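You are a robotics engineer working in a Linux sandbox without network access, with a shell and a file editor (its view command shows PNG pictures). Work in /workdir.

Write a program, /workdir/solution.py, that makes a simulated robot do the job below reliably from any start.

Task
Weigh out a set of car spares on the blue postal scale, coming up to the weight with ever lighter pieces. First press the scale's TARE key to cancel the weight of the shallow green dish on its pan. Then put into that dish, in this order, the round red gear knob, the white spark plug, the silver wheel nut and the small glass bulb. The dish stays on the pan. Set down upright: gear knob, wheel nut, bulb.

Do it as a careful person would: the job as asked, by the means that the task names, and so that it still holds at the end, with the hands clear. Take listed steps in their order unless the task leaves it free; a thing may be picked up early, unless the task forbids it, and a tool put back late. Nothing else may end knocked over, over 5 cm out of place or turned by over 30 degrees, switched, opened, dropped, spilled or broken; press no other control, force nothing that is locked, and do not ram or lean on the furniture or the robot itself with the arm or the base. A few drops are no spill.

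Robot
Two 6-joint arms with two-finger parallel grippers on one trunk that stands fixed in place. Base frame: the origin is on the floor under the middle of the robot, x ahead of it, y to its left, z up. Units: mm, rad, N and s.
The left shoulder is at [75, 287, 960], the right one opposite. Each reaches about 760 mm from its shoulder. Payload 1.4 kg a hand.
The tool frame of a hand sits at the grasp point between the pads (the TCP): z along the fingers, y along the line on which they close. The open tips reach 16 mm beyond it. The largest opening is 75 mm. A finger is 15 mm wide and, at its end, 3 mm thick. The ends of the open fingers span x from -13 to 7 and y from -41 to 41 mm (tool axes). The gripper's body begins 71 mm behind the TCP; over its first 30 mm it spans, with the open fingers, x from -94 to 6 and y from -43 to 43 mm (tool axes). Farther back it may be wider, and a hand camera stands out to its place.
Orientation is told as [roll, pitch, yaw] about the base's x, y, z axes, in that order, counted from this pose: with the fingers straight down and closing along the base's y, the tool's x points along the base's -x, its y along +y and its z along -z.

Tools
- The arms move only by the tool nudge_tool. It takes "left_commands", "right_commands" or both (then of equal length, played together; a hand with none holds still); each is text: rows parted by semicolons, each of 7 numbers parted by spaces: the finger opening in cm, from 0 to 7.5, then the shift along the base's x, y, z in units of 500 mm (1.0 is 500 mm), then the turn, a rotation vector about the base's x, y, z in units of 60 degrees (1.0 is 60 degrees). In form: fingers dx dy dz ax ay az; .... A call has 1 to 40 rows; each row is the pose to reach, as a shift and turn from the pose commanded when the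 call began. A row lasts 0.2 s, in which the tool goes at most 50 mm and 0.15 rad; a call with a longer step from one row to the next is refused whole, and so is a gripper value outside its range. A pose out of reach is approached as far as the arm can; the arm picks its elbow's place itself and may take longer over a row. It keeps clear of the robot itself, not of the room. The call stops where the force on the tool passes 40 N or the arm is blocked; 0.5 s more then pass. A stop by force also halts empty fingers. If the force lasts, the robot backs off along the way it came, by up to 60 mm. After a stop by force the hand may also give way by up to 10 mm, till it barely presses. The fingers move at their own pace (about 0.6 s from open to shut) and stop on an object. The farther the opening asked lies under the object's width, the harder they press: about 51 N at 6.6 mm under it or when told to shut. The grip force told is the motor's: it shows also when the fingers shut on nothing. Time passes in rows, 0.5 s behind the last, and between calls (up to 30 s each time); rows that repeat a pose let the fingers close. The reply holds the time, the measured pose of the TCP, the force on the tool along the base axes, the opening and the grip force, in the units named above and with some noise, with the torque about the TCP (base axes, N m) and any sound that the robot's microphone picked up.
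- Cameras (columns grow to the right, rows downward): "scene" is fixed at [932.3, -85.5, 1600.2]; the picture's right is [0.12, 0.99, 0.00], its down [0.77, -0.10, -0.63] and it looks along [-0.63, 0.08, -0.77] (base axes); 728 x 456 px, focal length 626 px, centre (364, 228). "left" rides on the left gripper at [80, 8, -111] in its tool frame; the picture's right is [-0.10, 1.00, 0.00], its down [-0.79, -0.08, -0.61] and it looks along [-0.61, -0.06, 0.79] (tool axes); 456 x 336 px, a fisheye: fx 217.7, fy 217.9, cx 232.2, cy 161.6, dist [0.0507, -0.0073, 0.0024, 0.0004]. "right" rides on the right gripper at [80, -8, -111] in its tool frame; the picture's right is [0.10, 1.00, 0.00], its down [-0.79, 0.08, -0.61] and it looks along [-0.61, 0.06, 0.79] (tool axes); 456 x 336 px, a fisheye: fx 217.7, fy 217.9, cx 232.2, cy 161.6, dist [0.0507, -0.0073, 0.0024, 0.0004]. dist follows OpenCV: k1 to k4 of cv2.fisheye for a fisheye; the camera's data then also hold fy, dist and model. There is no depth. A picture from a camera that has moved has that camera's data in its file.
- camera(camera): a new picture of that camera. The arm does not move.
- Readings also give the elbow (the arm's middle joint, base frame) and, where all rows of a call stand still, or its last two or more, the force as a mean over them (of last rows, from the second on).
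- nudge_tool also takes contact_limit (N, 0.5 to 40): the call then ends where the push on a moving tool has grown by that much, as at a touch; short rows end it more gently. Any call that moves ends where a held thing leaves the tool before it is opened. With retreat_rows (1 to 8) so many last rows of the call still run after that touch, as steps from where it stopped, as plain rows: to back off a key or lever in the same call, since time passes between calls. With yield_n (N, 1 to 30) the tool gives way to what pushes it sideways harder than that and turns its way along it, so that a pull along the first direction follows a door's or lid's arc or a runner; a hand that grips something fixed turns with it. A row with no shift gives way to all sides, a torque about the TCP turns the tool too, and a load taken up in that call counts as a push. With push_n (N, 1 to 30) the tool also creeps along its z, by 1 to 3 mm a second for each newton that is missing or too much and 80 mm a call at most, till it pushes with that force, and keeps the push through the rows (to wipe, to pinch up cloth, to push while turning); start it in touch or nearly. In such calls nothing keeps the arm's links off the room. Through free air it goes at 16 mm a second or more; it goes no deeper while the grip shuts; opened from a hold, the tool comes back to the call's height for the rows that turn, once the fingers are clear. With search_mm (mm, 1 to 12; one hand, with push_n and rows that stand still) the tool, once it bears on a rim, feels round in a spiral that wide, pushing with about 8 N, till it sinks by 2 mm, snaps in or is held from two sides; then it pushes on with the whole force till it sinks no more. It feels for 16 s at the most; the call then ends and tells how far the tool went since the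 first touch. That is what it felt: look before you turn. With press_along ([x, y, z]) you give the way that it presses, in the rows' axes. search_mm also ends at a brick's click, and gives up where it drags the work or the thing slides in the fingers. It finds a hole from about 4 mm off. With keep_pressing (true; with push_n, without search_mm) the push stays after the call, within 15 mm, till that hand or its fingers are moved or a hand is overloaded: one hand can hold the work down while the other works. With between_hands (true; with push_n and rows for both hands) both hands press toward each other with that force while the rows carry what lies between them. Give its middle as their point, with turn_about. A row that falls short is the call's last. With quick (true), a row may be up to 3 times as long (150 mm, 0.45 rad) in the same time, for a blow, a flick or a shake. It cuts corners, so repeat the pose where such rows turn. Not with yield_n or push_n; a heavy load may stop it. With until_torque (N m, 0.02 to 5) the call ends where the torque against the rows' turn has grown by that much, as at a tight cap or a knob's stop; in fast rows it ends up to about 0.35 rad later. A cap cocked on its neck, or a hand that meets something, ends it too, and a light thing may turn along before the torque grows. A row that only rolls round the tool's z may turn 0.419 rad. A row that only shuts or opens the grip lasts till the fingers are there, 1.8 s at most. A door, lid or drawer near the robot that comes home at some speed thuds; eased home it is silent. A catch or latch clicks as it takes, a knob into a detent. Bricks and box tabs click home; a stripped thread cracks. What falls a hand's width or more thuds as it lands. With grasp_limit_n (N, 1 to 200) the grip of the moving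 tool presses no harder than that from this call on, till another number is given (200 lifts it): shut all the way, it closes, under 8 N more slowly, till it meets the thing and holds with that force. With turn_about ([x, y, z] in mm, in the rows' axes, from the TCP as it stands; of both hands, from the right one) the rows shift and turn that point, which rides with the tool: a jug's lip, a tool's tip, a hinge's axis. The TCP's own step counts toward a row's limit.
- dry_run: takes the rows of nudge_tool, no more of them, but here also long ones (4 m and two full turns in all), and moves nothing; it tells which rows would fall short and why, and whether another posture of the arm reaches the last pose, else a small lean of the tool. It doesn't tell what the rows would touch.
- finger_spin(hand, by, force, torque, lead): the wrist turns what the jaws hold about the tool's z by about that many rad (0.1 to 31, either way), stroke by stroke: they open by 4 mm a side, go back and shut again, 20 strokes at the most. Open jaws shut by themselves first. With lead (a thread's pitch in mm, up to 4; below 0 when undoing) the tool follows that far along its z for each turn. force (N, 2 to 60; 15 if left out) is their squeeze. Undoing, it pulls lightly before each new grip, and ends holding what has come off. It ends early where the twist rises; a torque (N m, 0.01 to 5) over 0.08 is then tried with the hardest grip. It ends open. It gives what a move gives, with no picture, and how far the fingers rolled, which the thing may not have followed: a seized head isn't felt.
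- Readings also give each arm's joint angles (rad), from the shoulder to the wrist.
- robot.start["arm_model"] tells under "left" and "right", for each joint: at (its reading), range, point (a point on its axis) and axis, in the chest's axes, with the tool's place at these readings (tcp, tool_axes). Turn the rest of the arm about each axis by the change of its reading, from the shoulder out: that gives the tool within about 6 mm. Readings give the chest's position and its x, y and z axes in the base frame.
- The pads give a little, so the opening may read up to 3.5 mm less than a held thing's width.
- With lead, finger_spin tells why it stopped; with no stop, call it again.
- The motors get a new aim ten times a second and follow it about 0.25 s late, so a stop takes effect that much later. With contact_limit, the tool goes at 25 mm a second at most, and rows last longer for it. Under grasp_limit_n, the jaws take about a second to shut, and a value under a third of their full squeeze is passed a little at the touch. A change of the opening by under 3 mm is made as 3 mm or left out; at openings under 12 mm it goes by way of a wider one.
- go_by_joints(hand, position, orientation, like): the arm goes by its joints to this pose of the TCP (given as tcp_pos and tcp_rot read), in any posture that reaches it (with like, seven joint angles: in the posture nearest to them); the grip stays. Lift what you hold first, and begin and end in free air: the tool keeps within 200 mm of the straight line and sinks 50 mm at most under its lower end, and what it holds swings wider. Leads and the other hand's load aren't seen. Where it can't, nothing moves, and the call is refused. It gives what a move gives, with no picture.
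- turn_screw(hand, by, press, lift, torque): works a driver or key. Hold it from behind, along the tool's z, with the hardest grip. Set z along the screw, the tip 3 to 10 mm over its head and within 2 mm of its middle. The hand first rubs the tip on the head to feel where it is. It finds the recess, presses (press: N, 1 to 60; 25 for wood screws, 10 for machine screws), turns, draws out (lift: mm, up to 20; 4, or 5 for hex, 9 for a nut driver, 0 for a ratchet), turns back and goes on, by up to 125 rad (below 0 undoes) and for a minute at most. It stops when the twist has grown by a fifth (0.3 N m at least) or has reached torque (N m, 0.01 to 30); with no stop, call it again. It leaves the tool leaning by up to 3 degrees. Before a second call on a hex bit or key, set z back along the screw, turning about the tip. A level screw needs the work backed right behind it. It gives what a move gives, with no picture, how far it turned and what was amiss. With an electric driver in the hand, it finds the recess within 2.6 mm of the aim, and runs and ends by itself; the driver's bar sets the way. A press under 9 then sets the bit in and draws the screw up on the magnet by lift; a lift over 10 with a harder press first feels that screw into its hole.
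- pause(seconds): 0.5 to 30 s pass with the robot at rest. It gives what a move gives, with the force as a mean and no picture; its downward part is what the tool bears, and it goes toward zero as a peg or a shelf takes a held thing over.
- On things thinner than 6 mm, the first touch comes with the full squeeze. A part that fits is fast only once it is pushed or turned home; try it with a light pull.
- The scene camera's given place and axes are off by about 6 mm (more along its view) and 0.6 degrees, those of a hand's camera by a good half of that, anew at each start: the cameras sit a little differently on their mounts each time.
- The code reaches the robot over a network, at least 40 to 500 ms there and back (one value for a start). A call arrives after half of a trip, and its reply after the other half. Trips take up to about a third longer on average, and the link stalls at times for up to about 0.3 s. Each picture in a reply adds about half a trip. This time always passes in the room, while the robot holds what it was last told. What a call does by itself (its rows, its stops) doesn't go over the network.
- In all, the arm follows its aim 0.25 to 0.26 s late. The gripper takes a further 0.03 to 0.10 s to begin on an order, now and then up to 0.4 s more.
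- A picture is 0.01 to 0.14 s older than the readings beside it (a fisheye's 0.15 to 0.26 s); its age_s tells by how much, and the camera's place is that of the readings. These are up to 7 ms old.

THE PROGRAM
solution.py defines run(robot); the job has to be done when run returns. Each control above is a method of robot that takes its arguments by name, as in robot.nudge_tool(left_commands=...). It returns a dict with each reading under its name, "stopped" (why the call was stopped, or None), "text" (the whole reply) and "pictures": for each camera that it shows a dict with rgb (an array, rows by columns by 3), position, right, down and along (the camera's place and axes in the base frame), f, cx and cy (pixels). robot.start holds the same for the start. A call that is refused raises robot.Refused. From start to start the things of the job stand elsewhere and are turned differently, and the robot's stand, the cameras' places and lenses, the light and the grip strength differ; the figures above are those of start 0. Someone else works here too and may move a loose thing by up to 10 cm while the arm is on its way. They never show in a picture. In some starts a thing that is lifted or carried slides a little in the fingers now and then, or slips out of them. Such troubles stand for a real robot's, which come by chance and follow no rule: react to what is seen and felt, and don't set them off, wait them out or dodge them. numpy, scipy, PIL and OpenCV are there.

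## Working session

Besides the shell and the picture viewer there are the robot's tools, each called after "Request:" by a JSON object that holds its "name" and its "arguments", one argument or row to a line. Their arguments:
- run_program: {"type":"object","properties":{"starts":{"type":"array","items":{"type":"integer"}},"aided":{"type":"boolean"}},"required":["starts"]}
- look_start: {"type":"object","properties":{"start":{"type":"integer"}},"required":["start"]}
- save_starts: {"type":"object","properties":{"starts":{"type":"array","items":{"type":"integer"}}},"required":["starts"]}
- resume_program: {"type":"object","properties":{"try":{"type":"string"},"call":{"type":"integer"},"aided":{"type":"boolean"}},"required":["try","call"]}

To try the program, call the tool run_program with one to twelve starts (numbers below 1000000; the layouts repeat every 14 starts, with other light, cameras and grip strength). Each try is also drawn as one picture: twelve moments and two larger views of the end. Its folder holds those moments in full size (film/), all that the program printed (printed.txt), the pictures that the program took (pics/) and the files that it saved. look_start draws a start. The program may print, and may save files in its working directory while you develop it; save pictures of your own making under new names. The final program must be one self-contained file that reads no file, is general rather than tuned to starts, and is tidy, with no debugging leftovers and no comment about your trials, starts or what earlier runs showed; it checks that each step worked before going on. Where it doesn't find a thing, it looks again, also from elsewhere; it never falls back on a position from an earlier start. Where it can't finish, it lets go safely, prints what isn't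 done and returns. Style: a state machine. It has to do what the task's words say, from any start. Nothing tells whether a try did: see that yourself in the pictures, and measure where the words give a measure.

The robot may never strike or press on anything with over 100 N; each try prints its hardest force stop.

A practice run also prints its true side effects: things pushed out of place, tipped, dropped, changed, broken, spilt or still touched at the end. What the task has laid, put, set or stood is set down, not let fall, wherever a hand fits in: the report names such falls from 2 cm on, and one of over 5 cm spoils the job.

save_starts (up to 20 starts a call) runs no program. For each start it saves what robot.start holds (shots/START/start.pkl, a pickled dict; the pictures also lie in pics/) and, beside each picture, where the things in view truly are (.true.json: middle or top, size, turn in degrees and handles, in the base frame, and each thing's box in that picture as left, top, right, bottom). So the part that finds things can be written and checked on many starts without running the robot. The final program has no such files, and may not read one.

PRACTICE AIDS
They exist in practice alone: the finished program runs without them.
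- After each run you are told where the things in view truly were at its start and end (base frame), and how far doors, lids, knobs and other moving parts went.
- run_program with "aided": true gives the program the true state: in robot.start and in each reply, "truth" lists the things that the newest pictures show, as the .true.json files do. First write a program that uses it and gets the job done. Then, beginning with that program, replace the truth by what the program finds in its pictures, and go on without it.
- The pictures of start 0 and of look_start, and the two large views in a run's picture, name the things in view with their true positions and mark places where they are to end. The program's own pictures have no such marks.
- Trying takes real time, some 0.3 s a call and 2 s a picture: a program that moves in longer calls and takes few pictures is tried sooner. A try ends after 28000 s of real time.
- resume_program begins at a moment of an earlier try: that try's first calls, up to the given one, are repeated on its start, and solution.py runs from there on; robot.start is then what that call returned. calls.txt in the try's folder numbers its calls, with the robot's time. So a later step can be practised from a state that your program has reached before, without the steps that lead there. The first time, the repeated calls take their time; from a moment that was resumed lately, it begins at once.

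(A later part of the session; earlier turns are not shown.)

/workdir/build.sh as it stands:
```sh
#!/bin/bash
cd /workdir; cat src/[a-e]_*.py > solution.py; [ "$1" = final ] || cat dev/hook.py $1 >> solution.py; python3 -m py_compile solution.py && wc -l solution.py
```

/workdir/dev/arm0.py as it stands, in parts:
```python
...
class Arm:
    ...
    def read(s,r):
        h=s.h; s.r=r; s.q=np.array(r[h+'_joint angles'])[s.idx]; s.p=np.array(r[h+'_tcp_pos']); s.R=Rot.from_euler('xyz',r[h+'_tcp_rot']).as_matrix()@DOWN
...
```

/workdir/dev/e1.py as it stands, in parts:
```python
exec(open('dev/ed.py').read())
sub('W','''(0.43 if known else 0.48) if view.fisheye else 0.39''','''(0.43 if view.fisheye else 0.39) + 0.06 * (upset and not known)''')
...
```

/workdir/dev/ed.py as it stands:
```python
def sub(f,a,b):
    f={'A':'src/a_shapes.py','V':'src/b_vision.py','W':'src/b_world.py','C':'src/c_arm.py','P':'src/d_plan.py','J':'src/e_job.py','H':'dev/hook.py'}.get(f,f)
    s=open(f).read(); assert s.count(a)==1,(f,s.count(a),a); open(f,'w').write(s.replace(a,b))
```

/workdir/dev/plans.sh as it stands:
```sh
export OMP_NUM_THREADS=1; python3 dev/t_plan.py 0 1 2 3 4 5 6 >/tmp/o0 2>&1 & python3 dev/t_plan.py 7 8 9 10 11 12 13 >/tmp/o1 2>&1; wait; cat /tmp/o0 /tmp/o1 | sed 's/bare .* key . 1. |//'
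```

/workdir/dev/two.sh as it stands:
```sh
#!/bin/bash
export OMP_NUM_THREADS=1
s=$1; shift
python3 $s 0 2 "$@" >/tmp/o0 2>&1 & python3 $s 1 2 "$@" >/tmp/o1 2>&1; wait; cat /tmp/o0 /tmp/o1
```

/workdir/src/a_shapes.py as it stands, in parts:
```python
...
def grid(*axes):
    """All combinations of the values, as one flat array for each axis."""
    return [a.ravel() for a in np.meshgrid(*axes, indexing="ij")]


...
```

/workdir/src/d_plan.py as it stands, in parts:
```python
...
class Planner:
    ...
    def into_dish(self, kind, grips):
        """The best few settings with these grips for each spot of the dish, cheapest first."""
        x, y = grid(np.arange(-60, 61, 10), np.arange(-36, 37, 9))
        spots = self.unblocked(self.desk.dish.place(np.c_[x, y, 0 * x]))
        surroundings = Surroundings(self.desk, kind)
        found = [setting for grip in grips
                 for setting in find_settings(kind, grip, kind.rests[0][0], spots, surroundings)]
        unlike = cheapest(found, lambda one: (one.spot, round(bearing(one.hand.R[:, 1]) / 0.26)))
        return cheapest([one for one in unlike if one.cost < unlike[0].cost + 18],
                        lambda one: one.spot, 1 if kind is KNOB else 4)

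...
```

```bash
cd /workdir && cat src/b_vision.py
```

```text
# ---------------------------------------------------------------- pictures

def sample(image, pixels):
    """Values of an image at fractional pixels; zero outside it."""
    flat = np.clip(pixels, -9, 9999).reshape(-1, 2).astype(np.float32)
    rows = np.resize(flat, (len(flat) // 1024 + 1, 1024, 2))
    values = cv2.remap(image, rows, None, cv2.INTER_LINEAR)
    return values.reshape(-1, *image.shape[2:])[:len(flat)].reshape(
        pixels.shape[:-1] + image.shape[2:])


def colour_maps(rgb):
    """How much each pixel looks like each material, from 0 to 1."""
    smooth = cv2.GaussianBlur(rgb, (0, 0), 0.6) + 5
    red, green, blue = np.log(smooth).transpose(2, 0, 1)
    a, b = red - green, green - blue
    woody = (a > 0.1) & (a < 0.36) & (b > 0.2) & (b < 0.55) & (red > 4.5)
    wood_a, wood_b = (np.median(a[woody]), np.median(b[woody])) if woody.any() else (0.23, 0.36)
    warmth = (a + b) / (wood_a + wood_b)
    wood_light = np.percentile(green[woody], 40) if woody.any() else 5.0
    dent = cv2.morphologyEx(red, cv2.MORPH_BLACKHAT, np.ones((7, 7), np.uint8))
    maps = {
        "green": ramp(-a, 0.06, 0.2) * ramp(b, -0.02, 0.08),
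        "red": ramp(a - b, 0.12, 0.35) * ramp(a, 0.4, 0.7),
        "brass": ramp(b - wood_b, 0.15, 0.45) * ramp(a - b, 0.0, -0.2),
        "dark": ramp(red - wood_light, -0.9, -1.7),
        "lit": ramp(blue - red, 0.08, 0.2) * ramp(green - wood_light, -0.5, -0.1),
    }
    maps["pale"] = ramp(warmth, 0.75, 0.45) * (1 - maps["green"])
    maps["white"] = maps["pale"] * ramp(blue - wood_light, -1.0, -0.5)
    maps["metal"] = np.maximum(maps["pale"], ramp(dent, 0.25, 0.7)) * (1 - maps["red"])
    maps["ground"] = np.maximum(maps["green"], ramp(warmth, 0.4, 0.7) * ramp(a - wood_a, 0.3, 0.17)
                                * ramp(b - wood_b, 0.4, 0.2))
    return {name: m.astype(np.float32) for name, m in maps.items()}


class View:
    """A picture, with its camera's pose and lens."""

    def __init__(self, picture):
        self.rgb = picture["rgb"].astype(np.float32)
        axes = np.array([picture["right"], picture["down"], picture["along"]]).T
        self.pose = Pose(np.array(picture["position"], float),
                         Rotation.from_matrix(axes).as_matrix())
        self.focal = np.array([picture["f"], picture.get("fy", picture["f"])])
        self.centre = np.array([picture["cx"], picture["cy"]])
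        self.fisheye = None
        self.free = np.zeros(self.rgb.shape[:2], np.float32)
        self.free[2:-2, 2:-2] = 1
        if picture.get("model") == "fisheye":
            self.fisheye = [*picture["dist"][::-1], 1.0]
            rows, columns = np.indices(self.free.shape)
            self.free[np.hypot(columns - self.centre[0], rows - self.centre[1]) > 225] = 0
        self.maps = colour_maps(self.rgb)

    def project(self, points, camera=None):
        seen = (camera or self.pose).local(points)
        if self.fisheye is None:
            return seen[..., :2] / np.maximum(seen[..., 2:], 1) * self.focal + self.centre
        angle = np.arctan2(norm(seen[..., :2]), seen[..., 2])
        radius = angle * np.polyval(self.fisheye, angle ** 2)
        return unit(seen[..., :2]) * radius[..., None] * self.focal + self.centre

    def rays(self, pixels):
        flat = (np.asarray(pixels, float) - self.centre) / self.focal
        radius = norm(flat)
        angle = np.arctan(radius)
        for _ in range(0 if self.fisheye is None else 8):
            angle = radius / np.polyval(self.fisheye, angle ** 2)
        seen = np.concatenate([unit(flat) * np.sin(angle)[..., None], np.cos(angle)[..., None]], -1)
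        return seen @ self.pose.R.T

    def on_level(self, pixels, height):
        rays = self.rays(pixels)
        return self.pose.p + rays * (height - self.pose.p[2]) / np.minimum(rays[..., 2:], -0.02)

    def look_up(self, colour, points, hidden):
        """How much the points have a colour, with a stand-in for those that are hidden."""
        pixels = self.project(points)
        return np.where(sample(self.free, pixels) > 0.9, sample(self.maps[colour], pixels), hidden)

    def visible(self, points):
        return sample(self.free, self.project(points)) > 0.9

    def cover(self, points, margin=2):
        """Mask of the pixels that a convex body hides."""
        mask = np.zeros(self.free.shape, np.uint8)
        corners = np.clip(self.project(points), -2000, 2000).round().astype(np.int32)
        cv2.fillConvexPoly(mask, cv2.convexHull(corners), 1)
        return cv2.dilate(mask, np.ones((2 * margin + 1,) * 2, np.uint8)) > 0

    def hide(self, kind, pose, margin):
        for _, points in kind.pieces:
            self.free[self.cover(pose.place(points), margin)] = 0

    def changes(self, earlier):
        """How much each pixel has changed since an earlier view of this camera, from 0 to 1."""
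        change = cv2.GaussianBlur(np.log(self.rgb + 30) - np.log(earlier.rgb + 30), (0, 0), 0.7)
        shade = cv2.GaussianBlur(np.clip(change, -0.15, 0.15), (0, 0), 8)
        return ramp(cv2.morphologyEx(norm(change - shade), cv2.MORPH_CLOSE, np.ones((5, 5))), 0.1, 0.25)

    def only(self, mask):
        """This view, with all that lies outside the mask taken for the ground."""
        view = copy(self)
        view.maps = {colour: values * mask for colour, values in self.maps.items()}
        view.maps["ground"] += 1 - mask
        return view


# ---------------------------------------------------------------- finding things

def likeness(view, kind, centres, axes):
    """How well a kind of thing, at each centre and axis, explains the colours (0 to 1)."""
    distance = norm(centres - view.pose.p)[:, None]
    ray = (centres - view.pose.p) / distance
    across = unit(np.cross(axes, ray) + 1e-6)
    along = np.cross(ray, across)
    margin = 2 + 2 * distance / view.focal[0]
    inside, outside = [], []
    for z, radius, colour in kind.probes:
        middle = centres + z * axes
        inside.append(np.mean([view.look_up(colour, middle + k * radius * across, 0.5)
                               for k in (-0.25, 0, 0.25)], 0))
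        outside += [middle + k * (radius + margin) * across for k in (-1, 1)]
    for sign, (z, radius) in ((-1, kind.balls[0]), (1, kind.balls[-1])):
        outside += [centres + z * axes + (radius + margin) * (
            sign * np.cos(a) * along + np.sin(a) * across) for a in np.arange(-2, 3) * 30 * DEG]
    clear = view.look_up("ground", np.array(outside), 0.75)
    return (0.7 * np.mean(inside, 0) + 0.3 * np.min(inside, 0)) * clear.mean(0) ** 2


def search(view, kind, level, allowed):
    """The few likeliest poses, by colour, of a thing that rests on a level."""
    if kind is KNOB:
        return search_knob(view, level, allowed)
    tilt, height = kind.rests[0]
    z_key, _, colour = min(kind.probes, key=lambda probe: abs(probe[0] - (kind is NUT) * 14))
    step = 1 if view.fisheye is None else 2
    pixels = np.argwhere((view.maps[colour] * view.free)[::step, ::step] > 0.5)[:, ::-1] * step
    spots = view.on_level(pixels, level + height + z_key * np.cos(tilt))
    spots = spots[allowed(spots)]
    spots = spots[np.unique((spots[:, :2] // 3) @ [4096, 1], return_index=True)[1]]
    round_about = spots[:, None] + 26 * attitude(np.arange(8) * np.pi / 4)[:, :, 0]
    spots = spots[view.look_up("ground", round_about, 0.5).mean(1) > 0.3]
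    if not len(spots):
        return []
    index, yaws = grid(np.arange(len(spots)), np.arange(0, 360 if tilt else 1, 10) * DEG)
    axes = attitude(yaws, tilt)[:, :, 2]
    centres = spots[index] - z_key * axes
    scores, found = likeness(view, kind, centres, axes), []
    least = max(0.15, (0.6 if view.fisheye else 0.4) * scores.max())
    while scores.max() > least and len(found) < (3 if view.fisheye else 6):
        top = scores.argmax()
        nearby = (norm(centres - centres[top]) < 18) & (axes @ axes[top] > 0.5)
        alike = ramp(scores / scores[top], 0.85, 1) * nearby
        found.append(Pose(alike @ centres / alike.sum(), attitude(bearing(alike @ axes), tilt)))
        scores[nearby] = 0
    return found


def search_knob(view, level, allowed):
    """The likely places of the knob's ball: red patches of a size that suits this level."""
    red = cv2.morphologyEx((view.maps["red"] > 0.3).astype(np.uint8), cv2.MORPH_OPEN,
                           np.ones((3, 3), np.uint8))
    found = []
    for contour in cv2.findContours(red, cv2.RETR_EXTERNAL, cv2.CHAIN_APPROX_NONE)[0]:
        if len(contour) > 30:
            patch = cv2.drawContours(np.zeros_like(red), [contour], 0, 1, cv2.FILLED)
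            depth = cv2.distanceTransform(patch, cv2.DIST_L2, 5)
            pixel = np.argwhere(depth > 0.7 * depth.max()).mean(0)[::-1]
            distance = view.focal[0] * np.sqrt(1500 / patch.sum())
            ball = view.pose.p + view.rays(pixel) * distance
            resting = view.on_level(pixel, level + 27)
            if abs(ball[2] - resting[2]) < 14 + 0.16 * distance and allowed(resting):
                found.append(Pose(ball if view.fisheye else resting, np.eye(3)))
    return found


def search_dish(view, allowed):
    """A first guess of the dish's pose: the green patch that is most like its rim."""
    green = cv2.morphologyEx((view.maps["green"] > 0.5).astype(np.uint8), cv2.MORPH_OPEN,
                             np.ones((5, 5), np.uint8))
    best, least = None, 60.0
    for contour in cv2.findContours(green, cv2.RETR_EXTERNAL, cv2.CHAIN_APPROX_NONE)[0]:
        rim = view.on_level(contour[:, 0], DISH_FLOOR + 5)[:, :2].astype(np.float32)
        centre, size, angle = cv2.minAreaRect(rim)
        middle = np.array([*centre, DISH_FLOOR])
        misfit = abs(max(size) - 172) + abs(min(size) - 122)
        if misfit < least and allowed(middle):
            yaw = (angle + 90 * (size[1] > size[0])) * DEG
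            yaw += np.pi * (abs(wrap(yaw - bearing(middle))) > np.pi / 2)
            best, least = Pose(middle, attitude(yaw)), misfit
    return best


# ---------------------------------------------------------------- fitting outlines

def outline(view, camera, pieces, pose):
    """Points on a body's outline (in its own frame), their outward pixel normals and pieces."""
    middle = unit(np.vstack([pose.place(p) for _, p in pieces]).mean(0) - camera.p)
    facing = Pose(camera.p, attitude(bearing(middle), np.arccos(middle[2])))

    def flatten(points):
        seen = facing.local(pose.place(points))
        return (300 * seen[:, :2] / np.maximum(seen[:, 2:], 1)).astype(np.float32)

    loops = [p[cv2.convexHull(flatten(p), returnPoints=False)[:, 0]] for _, p in pieces]
    hulls = [flatten(loop) for loop in loops]
    found = []
    for k, loop in enumerate(loops):
        loop = np.vstack([loop, loop[:1]])
        pixels = view.project(pose.place(loop), camera)
        run = np.r_[0, np.cumsum(norm(np.diff(pixels, axis=0)) + 1e-6)]
        marks = np.arange(0.01, run[-1] - 0.02, max(1.5, run[-1] / 150))
        points, ahead = (np.stack([np.interp(at, run, column) for column in loop.T], 1)
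                         for at in (marks, marks + 0.01))
        tangent = unit(view.project(pose.place(ahead), camera)
                       - view.project(pose.place(points), camera))
        bare = [all(cv2.pointPolygonTest(hull, point, True) < -1.5
                    for j, hull in enumerate(hulls) if j != k)
                for point in flatten(points).tolist()]
        found.append(np.c_[points, tangent[:, 1], -tangent[:, 0], np.full(len(points), k)][bare])
    found = np.vstack(found)
    return found[:, :3], found[:, 3:5], found[:, 5].astype(int)


def find_edges(view, pixels, normals, colours, reach):
    """How far along each normal the body ends (px), and how clearly (0 to 1)."""
    offsets = np.arange(-reach - 3, reach + 3.1, 0.5)
    lines = pixels[:, None] + normals[:, None] * offsets[:, None]
    if reach > 2:
        body = np.zeros(lines.shape[:2], np.float32)
        for colour in set(colours):
            body[colours == colour] = sample(view.maps[colour], lines[colours == colour])
    else:
        rgb = sample(view.rgb, lines)
        behind = rgb[:, -3:].mean(1, keepdims=True)
        change = rgb - behind
        shade = np.sum(change * unit(behind), -1, keepdims=True)
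        body = norm(change - 0.8 * shade * unit(behind)) / 30
    taps = np.arange(-5, 6) * 0.5
    kernel = -taps * np.exp(-taps ** 2 / 1.6)
    fall = cv2.filter2D(body, -1, kernel[None] / kernel[:5].sum())[:, 5:-5]
    favoured = fall[:, 1:-1] * (1 - 0.3 * (offsets[6:-6] / reach) ** 2)
    rows, peak = np.arange(len(fall)), favoured.argmax(1) + 1
    before, top, after = (fall[rows, peak + k] for k in (-1, 0, 1))
    shift = 0.25 * (before - after) / np.minimum(before - 2 * top + after, -1e-6)
    shift = offsets[5:-5][peak] + np.clip(shift, -0.5, 0.5)
    near_edge = pixels[:, None] + normals[:, None] * (shift[:, None] + [-2, 0, 2])[..., None]
    valid = (sample(view.free, near_edge).min(1) > 0.9) & (np.abs(shift) < reach + 0.2)
    return shift, ramp(top, 0.1, 0.4) * valid


def fit_sighting(view, seen, poses, covariance, range_error):
    """Fit a state x, with this prior covariance, whose poses(x) are those of camera and body,
    to the pose at which the view shows the body. Returns the state and its covariance."""
    def misfit(x):
        camera, body = poses(x)
        shown = view.pose.times(camera.inverse()).times(body)
        stretch = norm(seen.p - view.pose.p) / norm(shown.p - view.pose.p) - 1
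        return np.r_[(view.project(seen.p) - view.project(shown.p)) / 0.6, stretch / range_error,
                     turn_vector(seen.R @ shown.R.T)[2] / (2 * DEG)]

    state = np.zeros(len(covariance))
    for _ in range(3):
        slopes = np.transpose([misfit(state) - misfit(state + 1e-3 * e)
                               for e in np.eye(len(state))]) / 1e-3
        gain = covariance @ slopes.T @ np.linalg.inv(slopes @ covariance @ slopes.T + np.eye(4))
        state = gain @ (misfit(state) + slopes @ state)
    return state, covariance - gain @ slopes @ covariance


def fit_outline(view, pieces, poses, covariance, reaches, start):
    """Likewise fit the state to the body's outline, seeking edges within ever fewer pixels.

    Also returns the share of the visible outline that was found.
    """
    size = len(covariance)
    spread = np.linalg.cholesky(covariance + 1e-12 * np.eye(size))
    colours = np.array([colour for colour, _ in pieces])
    state = np.linalg.solve(spread, start)

    def pixels_at(x, points):
        camera, body = poses(spread @ x)
        return view.project(body.place(points), camera)

    def pixel_slopes(points):
        return np.stack([pixels_at(state + 0.01 * e, points) - pixels_at(state, points)
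                         for e in np.eye(size)], -1) / 0.01

    for reach in reaches:
        camera, body = poses(spread @ state)
        points, normals, piece = outline(view, camera, pieces, body)
        pixels = pixels_at(state, points)
        shift, clarity = find_edges(view, pixels, normals, colours[piece], reach)
        if clarity.sum() < 5:
            return np.zeros(size), covariance, 0.0
        # Blur makes each piece look a little fatter or thinner, which is fitted along.
        slopes = np.c_[np.einsum("nk,nks->ns", normals, pixel_slopes(points)),
                       0.4 * np.eye(len(pieces))[piece]]
        prior = np.r_[state, np.zeros(len(pieces))]
        noise, step = max(0.35, reach / 5), np.zeros(len(prior))
        for leeway in (4, 3, 2, 2, 1.5, 1.5):
            misfit = shift - slopes @ step
            weight = clarity / (1 + (misfit / (leeway * noise)) ** 2) / noise ** 2
            weight *= min(1.0, 30 / clarity.sum())
            information = np.eye(len(prior)) + slopes.T @ (slopes * weight[:, None])
            step = np.linalg.solve(information, slopes.T @ (weight * shift) - prior)
        state += step[:size]
        in_view = sample(view.free, pixels) > 0.9
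        share = np.sum(clarity * (np.abs(misfit) < 1)) / max(in_view.sum(), 0.2 * len(in_view))
    return spread @ state, spread @ np.linalg.inv(information)[:size, :size] @ spread.T, share


def refine(view, pieces, pose, spreads, reaches=(6, 4, 3, 2, 1.5, 1.5)):
    """Fit a body's pose, given how far it may shift and turn along and about each axis."""
    def poses(x):
        return view.pose, Pose(pose.p + x[:3], turn(x[3:]) @ pose.R)

    covariance = np.diag(np.square(spreads))
    state, _, share = fit_outline(view, pieces, poses, covariance, reaches, np.zeros(6))
    return poses(state)[1], share


def edge_directions(view):
    """For each pixel: the doubled direction across its edge, scaled by the edge's clarity,
    and a credit where the pixel is hidden."""
    down, right = np.gradient(cv2.GaussianBlur(np.log(view.rgb + 20), (0, 0), 0.5), axis=(0, 1))
    tensor = np.dstack([part.mean(2) for part in (right ** 2 - down ** 2, 2 * right * down,
                                                  right ** 2 + down ** 2)])
    tensor = cv2.GaussianBlur(tensor, (0, 0), 0.5)
    size = np.sqrt(tensor[..., 2]) + 1e-6
    scale = view.free / size / (cv2.dilate(size, np.ones((3, 3))) + 0.02)
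    return np.dstack([tensor[..., :2] * scale[..., None], 0.25 * (1 - view.free)])


def edge_score(directions, pixels, normals):
    """How well the picture's edges at these pixels run across the normals, weighted by length."""
    angle, weight = 2 * bearing(normals), norm(normals) / norm(normals).sum()
    wanted = np.c_[np.cos(angle) * weight, np.sin(angle) * weight, weight]
    return np.einsum("...nk,nk->...", sample(directions, pixels), wanted)


def foot_score(view, directions, knob):
    """Above zero if the knob's foot shows against its ball as it would in this pose, else below."""
    if knob.local(view.pose.p)[2] > KNOB.ends[0]:
        return 0.0
    rim = view.project(knob.place(lathe([(KNOB.ends[0], 10.4)], 36)))
    normals = unit((np.roll(rim, 1, 0) - np.roll(rim, -1, 0))[:, ::-1] * [1, -1])
    inner = np.argsort(norm(rim - view.project(knob.p)))[:14]
    return max(edge_score(directions, (rim + shift * normals)[inner], normals[inner])
               for shift in (-1, 0, 1)) - 0.35


def fit_knob(view, ball):
    """Fit the knob, standing and fallen every way; returns the poses with their scores."""
    region = view.cover(ball + lathe([(-42, 18), (-18, 42), (18, 42), (42, 18)], 8)) * view.free
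    red = cv2.morphologyEx(view.maps["red"], cv2.MORPH_CLOSE, np.ones((7, 7))) * region
    directions, fits = edge_directions(view), []
    for tilt, _ in KNOB.rests:
        for R in attitude(np.arange(0, 360 if tilt else 1, 15) * DEG, tilt):
            pose, share = refine(view, KNOB.pieces, Pose(ball, R), [10] * 3 + [0.06] * 3)
            shape = region * np.any([view.cover(pose.place(p), 0) for _, p in KNOB.pieces], 0)
            overlap = np.minimum(shape, red).sum() / (np.maximum(shape, red).sum() + 1)
            askew = abs(tilt_of(pose.R[:, 2]) - tilt)
            score = share * overlap + 0.3 * (foot_score(view, directions, pose) - askew)
            if tilt:
                R, score = attitude(bearing(pose.R[:, 2]), tilt), score - 0.06 - 0.025 * tilt
            fits.append((Pose(pose.p, R), score))
    return fits


def match(view, kind, poses, reach, step):
    """Slide each pose about in the picture; returns the best and its score.

    What counts is that its edges run like the picture's, that the nut's base is plain, and
    in part that the colours are right: shiny things take theirs from all round.
    """
    directions = edge_directions(view)
    starts, ends, *faces = dashes(kind.creases)
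    shifts = np.transpose(grid(*[np.arange(-reach, reach + 0.01, step)] * 2))
    best = (None, -1.0)
    for pose in poses:
        shown = np.any(np.sum((pose.local(view.pose.p) - starts) * faces, -1) > 0, 0)
        a, b = (view.project(pose.place(points[shown])) for points in (starts, ends))
        pixels, normals = (a + b) / 2, (b - a)[:, ::-1] * [1, -1]
        if kind is not NUT:
            rim, outward, _ = outline(view, view.pose, kind.pieces, pose)
            pixels = np.vstack([pixels, view.project(pose.place(rim))])
            normals = np.vstack([normals, 1.5 * outward])
        scores = edge_score(directions, pixels + shifts[:, None], normals)
        if kind is NUT and (facing := unit(pose.p - view.pose.p) @ pose.R[:, 2]) > 0:
            base = view.project(pose.place(lathe([(-9, 4), (-9, 7)], 12))) + shifts[:, None]
            marks = norm(sample(directions, base)[..., :2]) ** 2 + 0.3 * sample(view.maps["pale"], base)
            scores -= facing * (marks.mean(1) - 0.14)
        tops = np.argsort(-scores)[:40]
        centres = view.pose.p + norm(pose.p - view.pose.p) * view.rays(
            view.project(pose.p) + shifts[tops])
        scores = scores[tops] + 0.25 * likeness(view, kind, centres, pose.R[:, 2])
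        if scores.max() > best[1]:
            best = (Pose(centres[scores.argmax()], pose.R), scores.max())
    return best


def match_thing(view, kind, near, yaws, rolls=(0,), within=9):
    """Fit a plug, nut or bulb within some mm of a pose, turned and rolled by about these angles."""
    def variants(pose, turns, rolls, stretches):
        return [Pose(view.pose.p + (pose.p - view.pose.p) * stretch,
                     attitude(yaw * DEG) @ pose.R @ attitude(roll * DEG))
                for yaw, roll, stretch in product(turns, rolls, stretches)]

    pose, reach = near, within * view.focal[0] / max(100, norm(near.p - view.pose.p))
    for *changes, reach, step in ((yaws, rolls, (0.94, 1, 1.06), reach, 1),
                                  ((-6, -3, 0, 3, 6), [0], (0.97, 1, 1.03), 2, 0.5),
                                  ((-1.5, 0, 1.5), [0], (0.98, 1, 1.02), 1, 0.25)):
        pose, score = match(view, kind, variants(pose, *changes), reach, step)
    return pose, score


def fit_resting(view, kind, near, may_have_fallen):
    """The poses in which a thing may rest near this one, each with how well it fits."""
    if kind is KNOB:
        return fit_knob(view, near.p)
    if kind is not NUT:
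        return [match_thing(view, kind, near, range(-16, 17, 4), (0, 30)[:1 + may_have_fallen])]
    stands = NUT.right_way_up(near)
    fits = [match_thing(view, NUT, near if stands else Pose(near.p, np.eye(3)), range(-24, 25, 12))]
    if may_have_fallen:
        lying = Pose(near.p, attitude(NUT.yaw(near), 90 * DEG))
        fits += [match_thing(view, NUT, lying, yaws, (0, 30), 14)
                 for yaws in (range(-15, 16, 15), range(30, 331, 15))]
    return fits


def fit_dish(view, dish, poses, covariance):
    """Fit a state, as in fit_sighting, to the outlines of the dish and the display."""
    starts = [np.zeros(len(covariance)),
              fit_sighting(view, aim_at_green(view, dish), poses, covariance, 0.1)[0]]
    fits = [fit_outline(view, [DISH], poses, covariance, (24, 16, 10, 6, 4, 3), x) for x in starts]
    return fit_outline(view, [DISH, DISPLAY], poses, covariance, (3, 1.5, 1.5),
                       max(fits, key=lambda fit: fit[2])[0])


def find_fingertip(view, point):
    """The pixel at which a dark finger ends against a light ground near this point, or None."""
    corner = view.project(point).astype(int) - 16
    patch = view.rgb[corner[1]:corner[1] + 34, corner[0]:corner[0] + 32].max(2)
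    patch = cv2.resize(patch, None, fx=4, fy=4, interpolation=cv2.INTER_CUBIC)
    dark, light = np.percentile(patch[-12:], 12), np.median(patch[:80])
    _, labels = cv2.connectedComponents((patch < (dark + light) / 2).astype(np.uint8))
    finger = np.bincount(labels[-1], labels[-1] > 0).argmax()
    rows, columns = np.nonzero(labels == finger)
    end, neck = rows < rows.min() + 8, rows < rows.min() + 24
    if not finger or light - dark < 50 or rows.min() < 8 or not 14 < np.ptp(columns[neck]) < 48:
        return None
    return corner + np.array([columns[end].mean(), rows.min() - 0.5]) / 4 - 0.375


def locate_dish(view):
    """The dish's pose by the scene camera, or None."""
    guess = search_dish(view, lambda p: 200 < p[0] < 800 and abs(p[1]) < 500)
    if guess is None:
        return None
    dish, share = refine(view, [DISH], guess, [20, 20, 20, 0, 0, 0.1])
    return Pose(view.on_level(view.project(dish.p), DISH_FLOOR), dish.R) if share > 0.5 else None


def aim_at_green(view, dish):
    """The dish, swung about the camera onto the green patch that lies nearest to it."""
    expected = view.cover(dish.place(DISH[1]), 0) & (view.free > 0)
    _, patches = cv2.connectedComponents((view.maps["green"] > 0.5).astype(np.uint8))
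    nearby = patches[view.cover(dish.place(DISH[1]), 30) & (view.free > 0)]
    if not nearby.any() or not expected.any():
        return dish
    green = (patches == np.bincount(nearby, nearby > 0).argmax()) & (view.free > 0)
    swing = turn(np.cross(*(unit(view.rays(np.argwhere(mask)[:, ::-1]).mean(0))
                            for mask in (expected, green))))
    return Pose(view.pose.p + swing @ (dish.p - view.pose.p), swing @ dish.R)


def read_display(view, dish):
    """How long the lit text on the display is (mm), or None if the display is hidden."""
    x, y = np.meshgrid(np.arange(-125.0, -108), np.arange(-16.0, 68))
    points = dish.place(np.stack([x, y, np.full(x.shape, DECK - DISH_FLOOR)], -1))
    lit = np.flatnonzero(view.look_up("lit", points, 0).max(1) > 0.5)
    return int(np.ptp(lit)) if len(lit) and view.visible(points).mean() > 0.9 else None
```

```bash
cd /workdir && time bash dev/plans.sh
```

```text
0  r h1 l30>h30 l30 o75 c2/5 g99 [50 18]| r h-81 l15>h90 l15 o46 c1/11 g40 [-50  -9]| l h-32 l22>h0 l22 o50 c1/6 g14 [-10  27]| l h-15 l30>h0 l30 o50 c2/3 g11 [-10 -18]| 29s
1  r h11 l15>h15 l15 o75 c0/15 g99 [-60 -36]| r h-68 l30>h45 l30 o46 c5/6 g11 [20 18]| l h3 l22>h-75 l22 o50 c1/2 g13 [-40  27]| r h21 l37>h60 l38 o50 c5/6 g11 [ 40 -18]| 32s
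2  r h3 l23>h15 l22 o75 c1/15 g99 [-60 -36]| r h51 l30>h15 l30 o46 c3/9 g11 [ 10 -27]| l h-21 l30>h-45 l38 o50 c3/6 g14 [30 18]| l h-65 l30>h-45 l30 o50 c3/6 g9 [-20  18]| 22s
3  r h-1 l15>h15 l15 o75 c0/15 g99 [-60 -36]| r h-23 l30>h30 l30 o46 c3/6 g10 [30 -9]| l h-32 l30>h-75 l38 o50 c3/7 g16 [20 27]| l h73 l23>h-30 l22 o50 c2/4 g10 [-30  18]| 26s
4  r h0 l30>h30 l30 o75 c2/6 g99 [ 50 -18]| r h89 l-8 r-7>h-75 l-7 o46 c12/25 g23 [-50   9]| r h31 l23>h15 l22 o41 c3/9 g7 [-10 -18]| l h-62 l37>h-15 l45 o50 c6/17 g9 [ 0 27]| 17s
5  r h15 l30>h15 l30 o75 c2/17 g99 [-60 -36]| r h-64 l38>h15 l38 o46 c8/10 g10 [ 10 -18]| l h12 l30>h-45 l38 o50 c3/11 g8 [30 18]| l h-37 l30>h-30 l30 o50 c2/5 g9 [-20  18]| 19s
6  r h13 l15>h75 l15 o75 c0/15 g91 [-60  36]| r h80 l22>h0 l22 o46 c2/3 g14 [-10 -27]| l h-18 l15>h-15 l15 o50 c1/1 g12 [-10  18]| l h75 l22>h-45 l22 o50 c3/3 g13 [40  9]| 36s
7  r h19 l15>h75 l15 o75 c0/13 g99 [-60 -27]| r h11 l30>h15 l30 o46 c3/7 g13 [ 40 -18]| l h-68 l22>h-90 l30 o50 c1/5 g12 [-40  27]| l h-96 l30>h-45 l30 o50 c4/8 g10 [10 18]| 29s
8  l h-47 l38>h-15 l38 o75 c5/5 g99 [50  0]| r h3 l15 r7>h0 l15 o29 c19/31 g7 [-40 -27]| l h-41 l30>h0 l30 o50 c4/8 g9 [ 0 27]| l h-39 l30>h-30 l30 o50 c3/5 g9 [-40  18]| 25s
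9  r h14 l15>h15 l15 o75 c0/15 g99 [-60 -36]| r h10 l22>h0 l23 o46 c1/4 g10 [ 10 -27]| l h0 l15>h-45 l15 o50 c0/1 g12 [-20  18]| l h79 l22>h-15 l23 o50 c3/4 g11 [30  9]| 34s
10  r h5 l30>h15 l30 o75 c2/2 g99 [50  0]| r h-40 l15>h75 l15 o46 c0/7 g39 [-50   9]| l h-35 l23>h-60 l30 o50 c1/6 g9 [ 0 27]| l h30 l30>h-15 l30 o50 c3/9 g8 [-10 -27]| 29s
11  r h10 l15>h15 l15 o75 c0/15 g99 [-60 -36]| r h-41 l30>h15 l30 o46 c4/11 g9 [-10  27]| l h2 l23>h-15 l30 o50 c1/3 g18 [50 18]| l h-13 l30>h-15 l30 o50 c2/3 g12 [ 20 -18]| 27s
12  l h-32 l8>h30 l7 o75 c0/1 g99 [-50   9]| l h63 l0 r-14>h30 l0 o37 c22/26 g11 [ 10 -27]| l h-5 l-22>h45 l-14 o50 c21/26 g12 [ 0 27]| l h-27 l-15 r-7>h90 l-15 o50 c5/9 g9 [40 18]| 18s
13  r h-9 l15>h0 l15 o75 c0/15 g99 [-60 -36]| r h-73 l38>h-15 l37 o46 c8/8 g13 [ 30 -18]| l h-72 l22>h-75 l30 o50 c1/4 g16 [-40  27]| l h48 l38>h-30 l37 o50 c6/8 g10 [40 18]| 27s
real	3m8.624s
user	6m1.148s
sys	0m3.795s
```

```bash
cd /workdir && python3 - <<'E'
exec(open('dev/ed.py').read())
sub('P','grid(np.arange(-60, 61, 10), np.arange(-36, 37, 9))','grid(np.arange(-55, 56, 10), np.arange(-30, 31, 6))')
E
time bash dev/plans.sh; cat dev/t_scene.py; cat dev/t_right.py; cat dev/lib.py
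```

```text
0  r h1 l30>h15 l30 o75 c2/4 g99 [55 -6]| r h-81 l15>h90 l15 o46 c1/7 g44 [-55 -12]| l h-32 l22>h-45 l22 o50 c1/2 g11 [ 5 24]| l h-15 l22>h-30 l23 o50 c1/2 g10 [-15 -18]| 40s
1  r h11 l38>h15 l38 o75 c5/7 g99 [55  6]| r h-68 l23>h0 l22 o46 c2/8 g10 [-15  30]| l h3 l22>h0 l22 o50 c1/2 g12 [-55 -12]| l h21 l30>h-15 l30 o50 c3/3 g12 [ -5 -24]| 44s
2  r h3 l45>h45 l45 o75 c10/12 g69 [ 45 -24]| r h51 l38>h15 l38 o46 c7/12 g13 [ 5 24]| l h-21 l23>h0 l22 o50 c1/3 g16 [-55  24]| l h-65 l30>h-30 l30 o50 c3/5 g9 [-35 -18]| 29s
3  r h-1 l38>h15 l38 o75 c5/7 g99 [55 -6]| r h-23 l30>h15 l30 o46 c3/13 g6 [-15 -24]| l h-32 l23>h-45 l30 o50 c1/4 g12 [ 5 24]| l h73 l23>h-60 l22 o50 c2/4 g10 [-45  12]| 36s
4  r h0 l38>h0 l38 o75 c5/7 g99 [ 55 -12]| r h-91 l23 r7>h0 l22 o37 c27/31 g16 [-5 30]| r h31 l23>h15 l22 o41 c3/4 g11 [ -5 -12]| l h-62 l37>h-60 l45 o50 c6/17 g11 [-45 -24]| 24s
5  r h15 l45>h45 l45 o75 c10/14 g99 [ 35 -24]| r h-64 l38>h15 l38 o46 c8/11 g9 [-5 24]| l h12 l23>h15 l30 o50 c1/10 g8 [-55  24]| l h-37 l30>h-45 l30 o50 c2/6 g9 [-45 -24]| 24s
6  r h13 l22>h60 l22 o75 c1/8 g92 [-45  30]| r h80 l30>h-15 l30 o46 c4/7 g14 [ 35 -24]| l h-78 l7>h-90 l15 o50 c1/5 g11 [-45 -30]| l h75 l22>h-30 l22 o50 c3/4 g11 [45 12]| 44s
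7  r h19 l38>h15 l38 o75 c5/8 g99 [55 12]| r h11 l22>h0 l22 o46 c1/6 g11 [-15 -24]| l h-68 l22>h-45 l30 o50 c1/5 g13 [-5 24]| l h-96 l22>h-60 l22 o50 c2/6 g9 [-45  12]| 38s
8  l h-47 l38>h-15 l38 o75 c5/7 g99 [55  0]| r h3 l23 r7>h15 l23 o29 c24/26 g13 [-35  24]| l h-41 l22>h15 l22 o50 c1/3 g11 [-55 -18]| l h-39 l30>h-30 l30 o50 c3/5 g9 [ -5 -18]| 36s
9  r h14 l15>h15 l15 o75 c0/2 g99 [-55 -12]| r h10 l22>h15 l23 o46 c1/4 g11 [ 15 -24]| l h0 l22>h-60 l30 o50 c1/4 g14 [45 18]| l h79 l22>h-60 l23 o50 c3/5 g11 [-5 24]| 43s
10  r h5 l30>h15 l30 o75 c2/4 g99 [55 -6]| r h-40 l23>h-15 l22 o46 c1/6 g13 [-15  24]| l h-35 l23>h0 l22 o50 c1/2 g14 [-55 -12]| l h30 l30>h-15 l30 o50 c3/7 g9 [-15 -24]| 42s
11  r h10 l38>h45 l38 o75 c5/10 g99 [ 45 -24]| r h-41 l30>h90 l30 o46 c4/12 g34 [-55  12]| l h2 l23>h0 l22 o50 c1/4 g11 [-25 -24]| l h-13 l22>h-30 l22 o50 c1/3 g9 [-5 18]| 35s
12  l h58 l-8>h30 l-8 o75 c2/4 g99 [-55   0]| l h63 l0 r-14>h45 l0 o37 c22/25 g11 [  5 -30]| l h-5 l-22>h45 l-14 o50 c21/24 g12 [-5 24]| l h-27 l-15 r-7>h75 l-15 o50 c5/10 g12 [45 24]| 24s
13  r h-9 l15>h75 l15 o75 c0/3 g99 [-35 -30]| r h-73 l38>h60 l37 o46 c8/11 g12 [45  6]| l h-12 l30>h-90 l30 o50 c4/5 g16 [-45  30]| l h48 l38>h-45 l37 o50 c6/8 g9 [ 5 18]| 32s
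"""first survey on all shots and first scene pictures of runs: t_scene.py part parts"""
exec(open('dev/lib.py').read())
_p=print
def print(*a):
    global last
    if a[0]=='fit': last=a[1]
    else: _p(*a,flush=True)
items=[]
for n in sorted(map(int,os.listdir('shots'))):
    items.append((f's{n}',lambda n=n:(pickle.load(open(f'shots/{n}/start.pkl','rb'))['pictures']['scene'],tr(n))))
def first(run):
    r=pickle.load(open(run+'/log.pkl','rb'))[0][2]; return r['pictures']['scene'],{t['name']:t for t in r['truth'] if 'centre' in t}
for run in sorted(glob.glob('runs/020*')): items.append((run[5:],lambda run=run:first(run)))
part,parts=map(int,sys.argv[1:3]); out=[]
FR=fit_resting; cands=[]
def fit_resting(view,kind,guess,up):
    r=FR(view,kind,guess,up); cands.append((kind,guess,*r)); return r
for name,get in items[part::parts]:
    pic,T=get(); v=View(pic); D=Desk(); cands.clear(); t0=time.time(); D.survey(v); dt=time.time()-t0
    if D.dish is None: print(name,'NO DISH'); continue
    TD=true_dish(T); msg=''
    for k in SPARES:
        P=D.things.get(k)
        if NM[k.name] not in T: msg+=f' {k.name} hidden'+(' FALSE' if P else ''); continue
        tp=true_pose(k,T); loc=TD.local(tp.p)
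        ok=lambda P: norm((D.dish.local(P.p)-loc)[:2])<15 and P.R[:,2]@tp.R[:,2]>0.85
        lev=lambda c: Pose(v.on_level(v.project(c[2].p),c[1].p[2]),c[2].R)
        good=max([c[3] for c in cands if c[0] is k and ok(lev(c))],default=0); bad,bp=max([(c[3],lev(c)) for c in cands if c[0] is k and not ok(lev(c))],default=(0,None),key=lambda a:a[0])
        if bp:
            bl=D.dish.local(bp.p); nt=min(T.values(),key=lambda t:norm((TD.local(t['centre'])-bl)[:2])); on=nt['name'] if norm((TD.local(nt['centre'])-bl)[:2])<45 else str(bl[:2].round())
        else: on=None
        out.append((k.name,good,bad,norm((D.dish.local(P.p)-loc)[:2]) if P and ok(P) else np.nan,dt))
        if not P or not ok(P) or good<bad+.06: msg+=f' {k.name} {"none" if not P else "ok" if ok(P) else "WRONG"} {good:.2f}/{bad:.2f} at {loc[:2].round()} bad on {on}'
    if msg: print(name,msg)
for k in SPARES:
    a=np.array([o[1:] for o in out if o[0]==k.name])
    with np.printoptions(precision=2): print(k.name,'good',np.percentile(a[a[:,0]>0,0],[0,10,50]),'bad',np.percentile(a[:,1],[50,90,100]),'err',np.nanpercentile(a[:,2],[50,100]),'t',a[:,3].mean().round(1))
__name__='x'; exec(open('dev/t_plan.py').read())
for n in map(int,sys.argv[1:]):
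  rng=np.random.default_rng(n)
  for kind,tilt in((KNOB,68),(KNOB,103),(KNOB,145),(NUT,90)):
    J=job(n); D=J.desk; t0=time.time()
    if kind is NUT: step(J); step(J)
    yaw=rng.uniform(-180,180); D.things[kind]=D.at_rest(kind,Pose(D.things[kind].p,attitude(yaw*DEG,tilt*DEG))); s=f'{n} {kind.name[-4:]} t{tilt} y{yaw:.0f}'
    for _ in range(5):
        if kind not in J.undone(): break
        r=step(J); s+=(r.split(' o')[0]+' c'+r.split(' c')[1].split(' g')[0]+' t%.0f|'%(tilt_of(D.things[kind].R[:,2])/DEG)) if r else ' NO WAY'
        if not r: break
    print(s+' %.0fs'%(time.time()-t0))
import sys,pickle,json,time,glob,os
exec(''.join(open(f).read() for f in sorted(glob.glob('/workdir/src/[a-e]_*.py'))))
from PIL import Image
np.set_printoptions(suppress=True,linewidth=200,precision=1)
NM={'gear knob':'gear knob','spark plug':'spark plug','wheel nut':'wheel nut','bulb':'tail lamp bulb'}
def tr(n):
    d=json.load(open(f'shots/{n}/pics/000_scene.true.json'))
    d=d if isinstance(d,list) else d['things']
    return {t['name']:t for t in d if 'centre' in t}
def true_pose(k,T):
    t=T[NM[k.name]]; tilt,h=k.rests[0]; yaw=t['yaw']*DEG+{'spark plug':-np.pi/2,'bulb':np.pi/2}.get(k.name,0)
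    R=attitude(yaw,tilt); p=np.array([*t['centre'][:2],TABLE+h])
    if tilt: p=p-R[:,2]*sum(k.ends)/2
    return Pose(p,R)
def true_dish(T): return Pose(np.array([*T['coin dish']['centre'][:2],DISH_FLOOR]),attitude(T['coin dish']['yaw']*DEG))
def overlay(v,pieces,pose,half,out=300,img=None,cam=None,label='',at=None):
    cam=cam or v.pose
    c=v.project(pose.p if at is None else at,cam); z=out/(2*half)
    M=np.array([[z,0,out/2-z*c[0]],[0,z,out/2-z*c[1]]])
    im=cv2.warpAffine((v.rgb if img is None else np.dstack([img*255]*3)).astype(np.uint8),M,(out,out),flags=cv2.INTER_CUBIC)
    if pieces:
        P,N,K=outline(v,cam,pieces,pose); uv=v.project(pose.place(P),cam)
        s,cl=find_edges(v,uv,N,np.array([c for c,_ in pieces])[K],1.5)
        for (a,b),ss,cc in zip(uv@M[:,:2].T+M[:,2],s,cl):
            if 1<=a<out-1 and 1<=b<out-1: im[int(b):int(b)+2,int(a):int(a)+2]=(0,255,255) if cc>.5 and abs(ss)<1 else (255,0,255)
    cv2.putText(im,label,(2,12),0,0.42,(0,0,0),3);cv2.putText(im,label,(2,12),0,0.42,(255,255,0),1)
    return im
def sheet(ims,cols,f='pics/m.png'):
    ims=list(ims); ims+=[0*ims[0]]*(-len(ims)%cols)
    Image.fromarray(np.vstack([np.hstack(ims[i:i+cols]) for i in range(0,len(ims),cols)])).save(f)
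class Fake:
    def __init__(s,st): s.start=st; s.pic=None
    def camera(s,camera): return s.pic
def replay(run):
    """yield (n,state,kind,arm,view,truth,fixes) for each hand picture, with the estimate that the run had after it"""
    log=pickle.load(open(run+'/log.pkl','rb')); F=Fake(log[0][2]); arms={s:Arm(F,s) for s in('left','right')}; n=0; st={'name':'','kind':''}
    for i,(name,kw,r) in enumerate(log):
        if name in('nudge_tool','camera','pause'): n+=1
        if name=='state': st=kw
        if name=='nudge_tool': [a.take(r) for a in arms.values()]
        if name=='camera' and kw['camera']!='scene':
            a=arms[kw['camera']]; fx=[]
            for l in log[i+1:]:
                if l[0]!='fix': break
                fx.append(l[1])
            if fx: a.offset,a.twist=fx[-1]['offset'],turn(fx[-1]['twist'])
            F.pic=r
            yield n,st['name'],st['kind'],a,a.look(),{t['name']:t for t in r.get('truth',[]) if 'centre' in t},fx
import builtins
def cached(pat='*'):
    for f in sorted(sum((glob.glob(f'cache/{p}.pkl') for p in pat.split(',')),[])):
        yield from pickle.load(open(f,'rb'))
def view_of(c):
    v=View(c['pic']); v.pose=Pose(*c['cam']); v.free=c['free'].astype(np.float32); return v
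def pic_at(run,n):
    log=pickle.load(open(glob.glob('runs/'+run)[0]+'/log.pkl','rb')); _,kw,r=[l for l in log if l[0] in('nudge_tool','camera','pause')][n-1]
    return View(r['pictures'][kw['camera']]),{t['name']:t for t in r.get('truth',[]) if 'centre' in t}
def creased(v,kind,pose,half,out=300,at=None,label=''):
    im=overlay(v,None,pose,half,out,at=at,label=label); c=v.project(pose.p if at is None else at); z=out/(2*half)
    s,e,*faces=dashes(kind.creases); shown=np.any(np.sum((pose.local(v.pose.p)-s)*faces,-1)>0,0)
    for a,b in (v.project(pose.place(((s+e)/2)[shown]))-c)*z+out/2:
        if 1<=a<out-1 and 1<=b<out-1: im[int(b):int(b)+2,int(a):int(a)+2]=(0,255,255)
    return im
real	4m10.665s
user	7m33.744s
sys	0m6.559s
```

```bash
cd /workdir && python3 - <<'E'
exec(open('dev/ed.py').read())
sub('dev/t_scene.py','cands.append((kind,guess,*r))','cands.extend((kind,guess,*f) for f in r)')
E
time dev/two.sh dev/t_scene.py; export OMP_NUM_THREADS=1; (python3 dev/t_right.py 0 >/tmp/o0 2>&1 & python3 dev/t_right.py 12 >/tmp/o1 2>&1; wait; cat /tmp/o0 /tmp/o1); ./build.sh
```

```text
s14  gear knob ok 0.84/0.78 at [ -71. -260.] bad on gear knob
s106  gear knob ok 0.77/0.72 at [-116. -198.] bad on gear knob wheel nut none 0.00/0.33 at [-146.  225.] bad on [ 169. -123.]
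s120  gear knob ok 0.82/0.77 at [-116. -198.] bad on gear knob
s124  gear knob ok 0.71/0.65 at [-126. -184.] bad on gear knob
s130  bulb ok 0.44/0.41 at [-56. 323.] bad on tail lamp bulb
s134  wheel nut none 0.00/0.23 at [-146.  224.] bad on [138. -33.]
s136  wheel nut none 0.34/0.35 at [-145.  231.] bad on [ 118. -213.]
020_start27  gear knob ok 0.80/0.78 at [-148. -284.] bad on gear knob
gear knob good [0.7  0.76 0.86] bad [0.74 0.79 0.84] err [3.32 9.18] t 5.2
spark plug good [0.53 0.57 0.68] bad [0.48 0.52 0.59] err [4.16 7.08] t 5.2
wheel nut good [0.34 0.45 0.53] bad [0.32 0.38 0.41] err [4.19 7.98] t 5.2
bulb good [0.44 0.49 0.63] bad [0.32 0.39 0.44] err [3.45 8.61] t 5.2
s107  gear knob ok 0.77/0.73 at [-151. -218.] bad on gear knob
s109  wheel nut none 0.35/0.29 at [-105.  292.] bad on [-183.  187.]
s111  gear knob ok 0.81/0.76 at [-148. -284.] bad on gear knob wheel nut none 0.32/0.29 at [-11. 148.] bad on [129. -21.]
s117  gear knob ok 0.86/0.80 at [  22. -196.] bad on gear knob
s139  wheel nut none 0.37/0.36 at [-11. 148.] bad on [-102.  182.]
020_start30  bulb none 0.37/0.34 at [-20. 148.] bad on [133. 478.]
gear knob good [0.71 0.77 0.87] bad [0.74 0.8  0.82] err [3.41 9.4 ] t 5.2
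spark plug good [0.51 0.61 0.67] bad [0.49 0.54 0.59] err [ 3.78 10.21] t 5.2
wheel nut good [0.32 0.43 0.54] bad [0.29 0.37 0.44] err [ 3.93 10.78] t 5.2
bulb good [0.37 0.54 0.64] bad [0.31 0.39 0.47] err [ 4.57 13.12] t 5.2
0 knob t68 y49 r h64 l-15>h30 l49 r-14 c4/8 t0| 31s
0 knob t103 y-83 r h-53 l0>h60 l40 c0/17 t68| l h28 l-15 r-14>h-15 l48 r-6 c7/12 t0| 55s
0 knob t145 y-165 r h-0 l22>h-75 l-20 c1/57 t103| r h-51 l23>h60 l-14 c1/17 t68| r h59 l37>h-75 l-31 r14 c5/12 t0| 76s
0  nut t90 y-174 l h6 l8>h0 l8 c0/34 t90| l h0 l38>h-75 l-38 c5/25 t0| l h15 l23>h-75 l22 c1/3 t0| 58s
12 knob t68 y-90 r h-60 l-15 r7>h45 l50 r-24 c5/9 t0| 28s
12 knob t103 y161 l h-4 l15>h30 l-21 c0/15 t68| l h14 l30>h-105 l-38 c2/7 t0| 55s
12 knob t145 y-112 l h-97 l0>h45 l43 c1/56 t103| l h36 l8>h15 l42 c2/18 t68| l h30 l-15>h-15 l49 r-14 c3/7 t0| 69s
12  nut t90 y-115 l h65 l-30 r7>h120 l-30 c26/63 t90| l h120 l38>h120 l-38 c10/28 t0| l h30 l0>h45 l0 c0/1 t0| 36s
1903 solution.py
real	3m10.179s
user	5m36.687s
sys	0m13.707s
```

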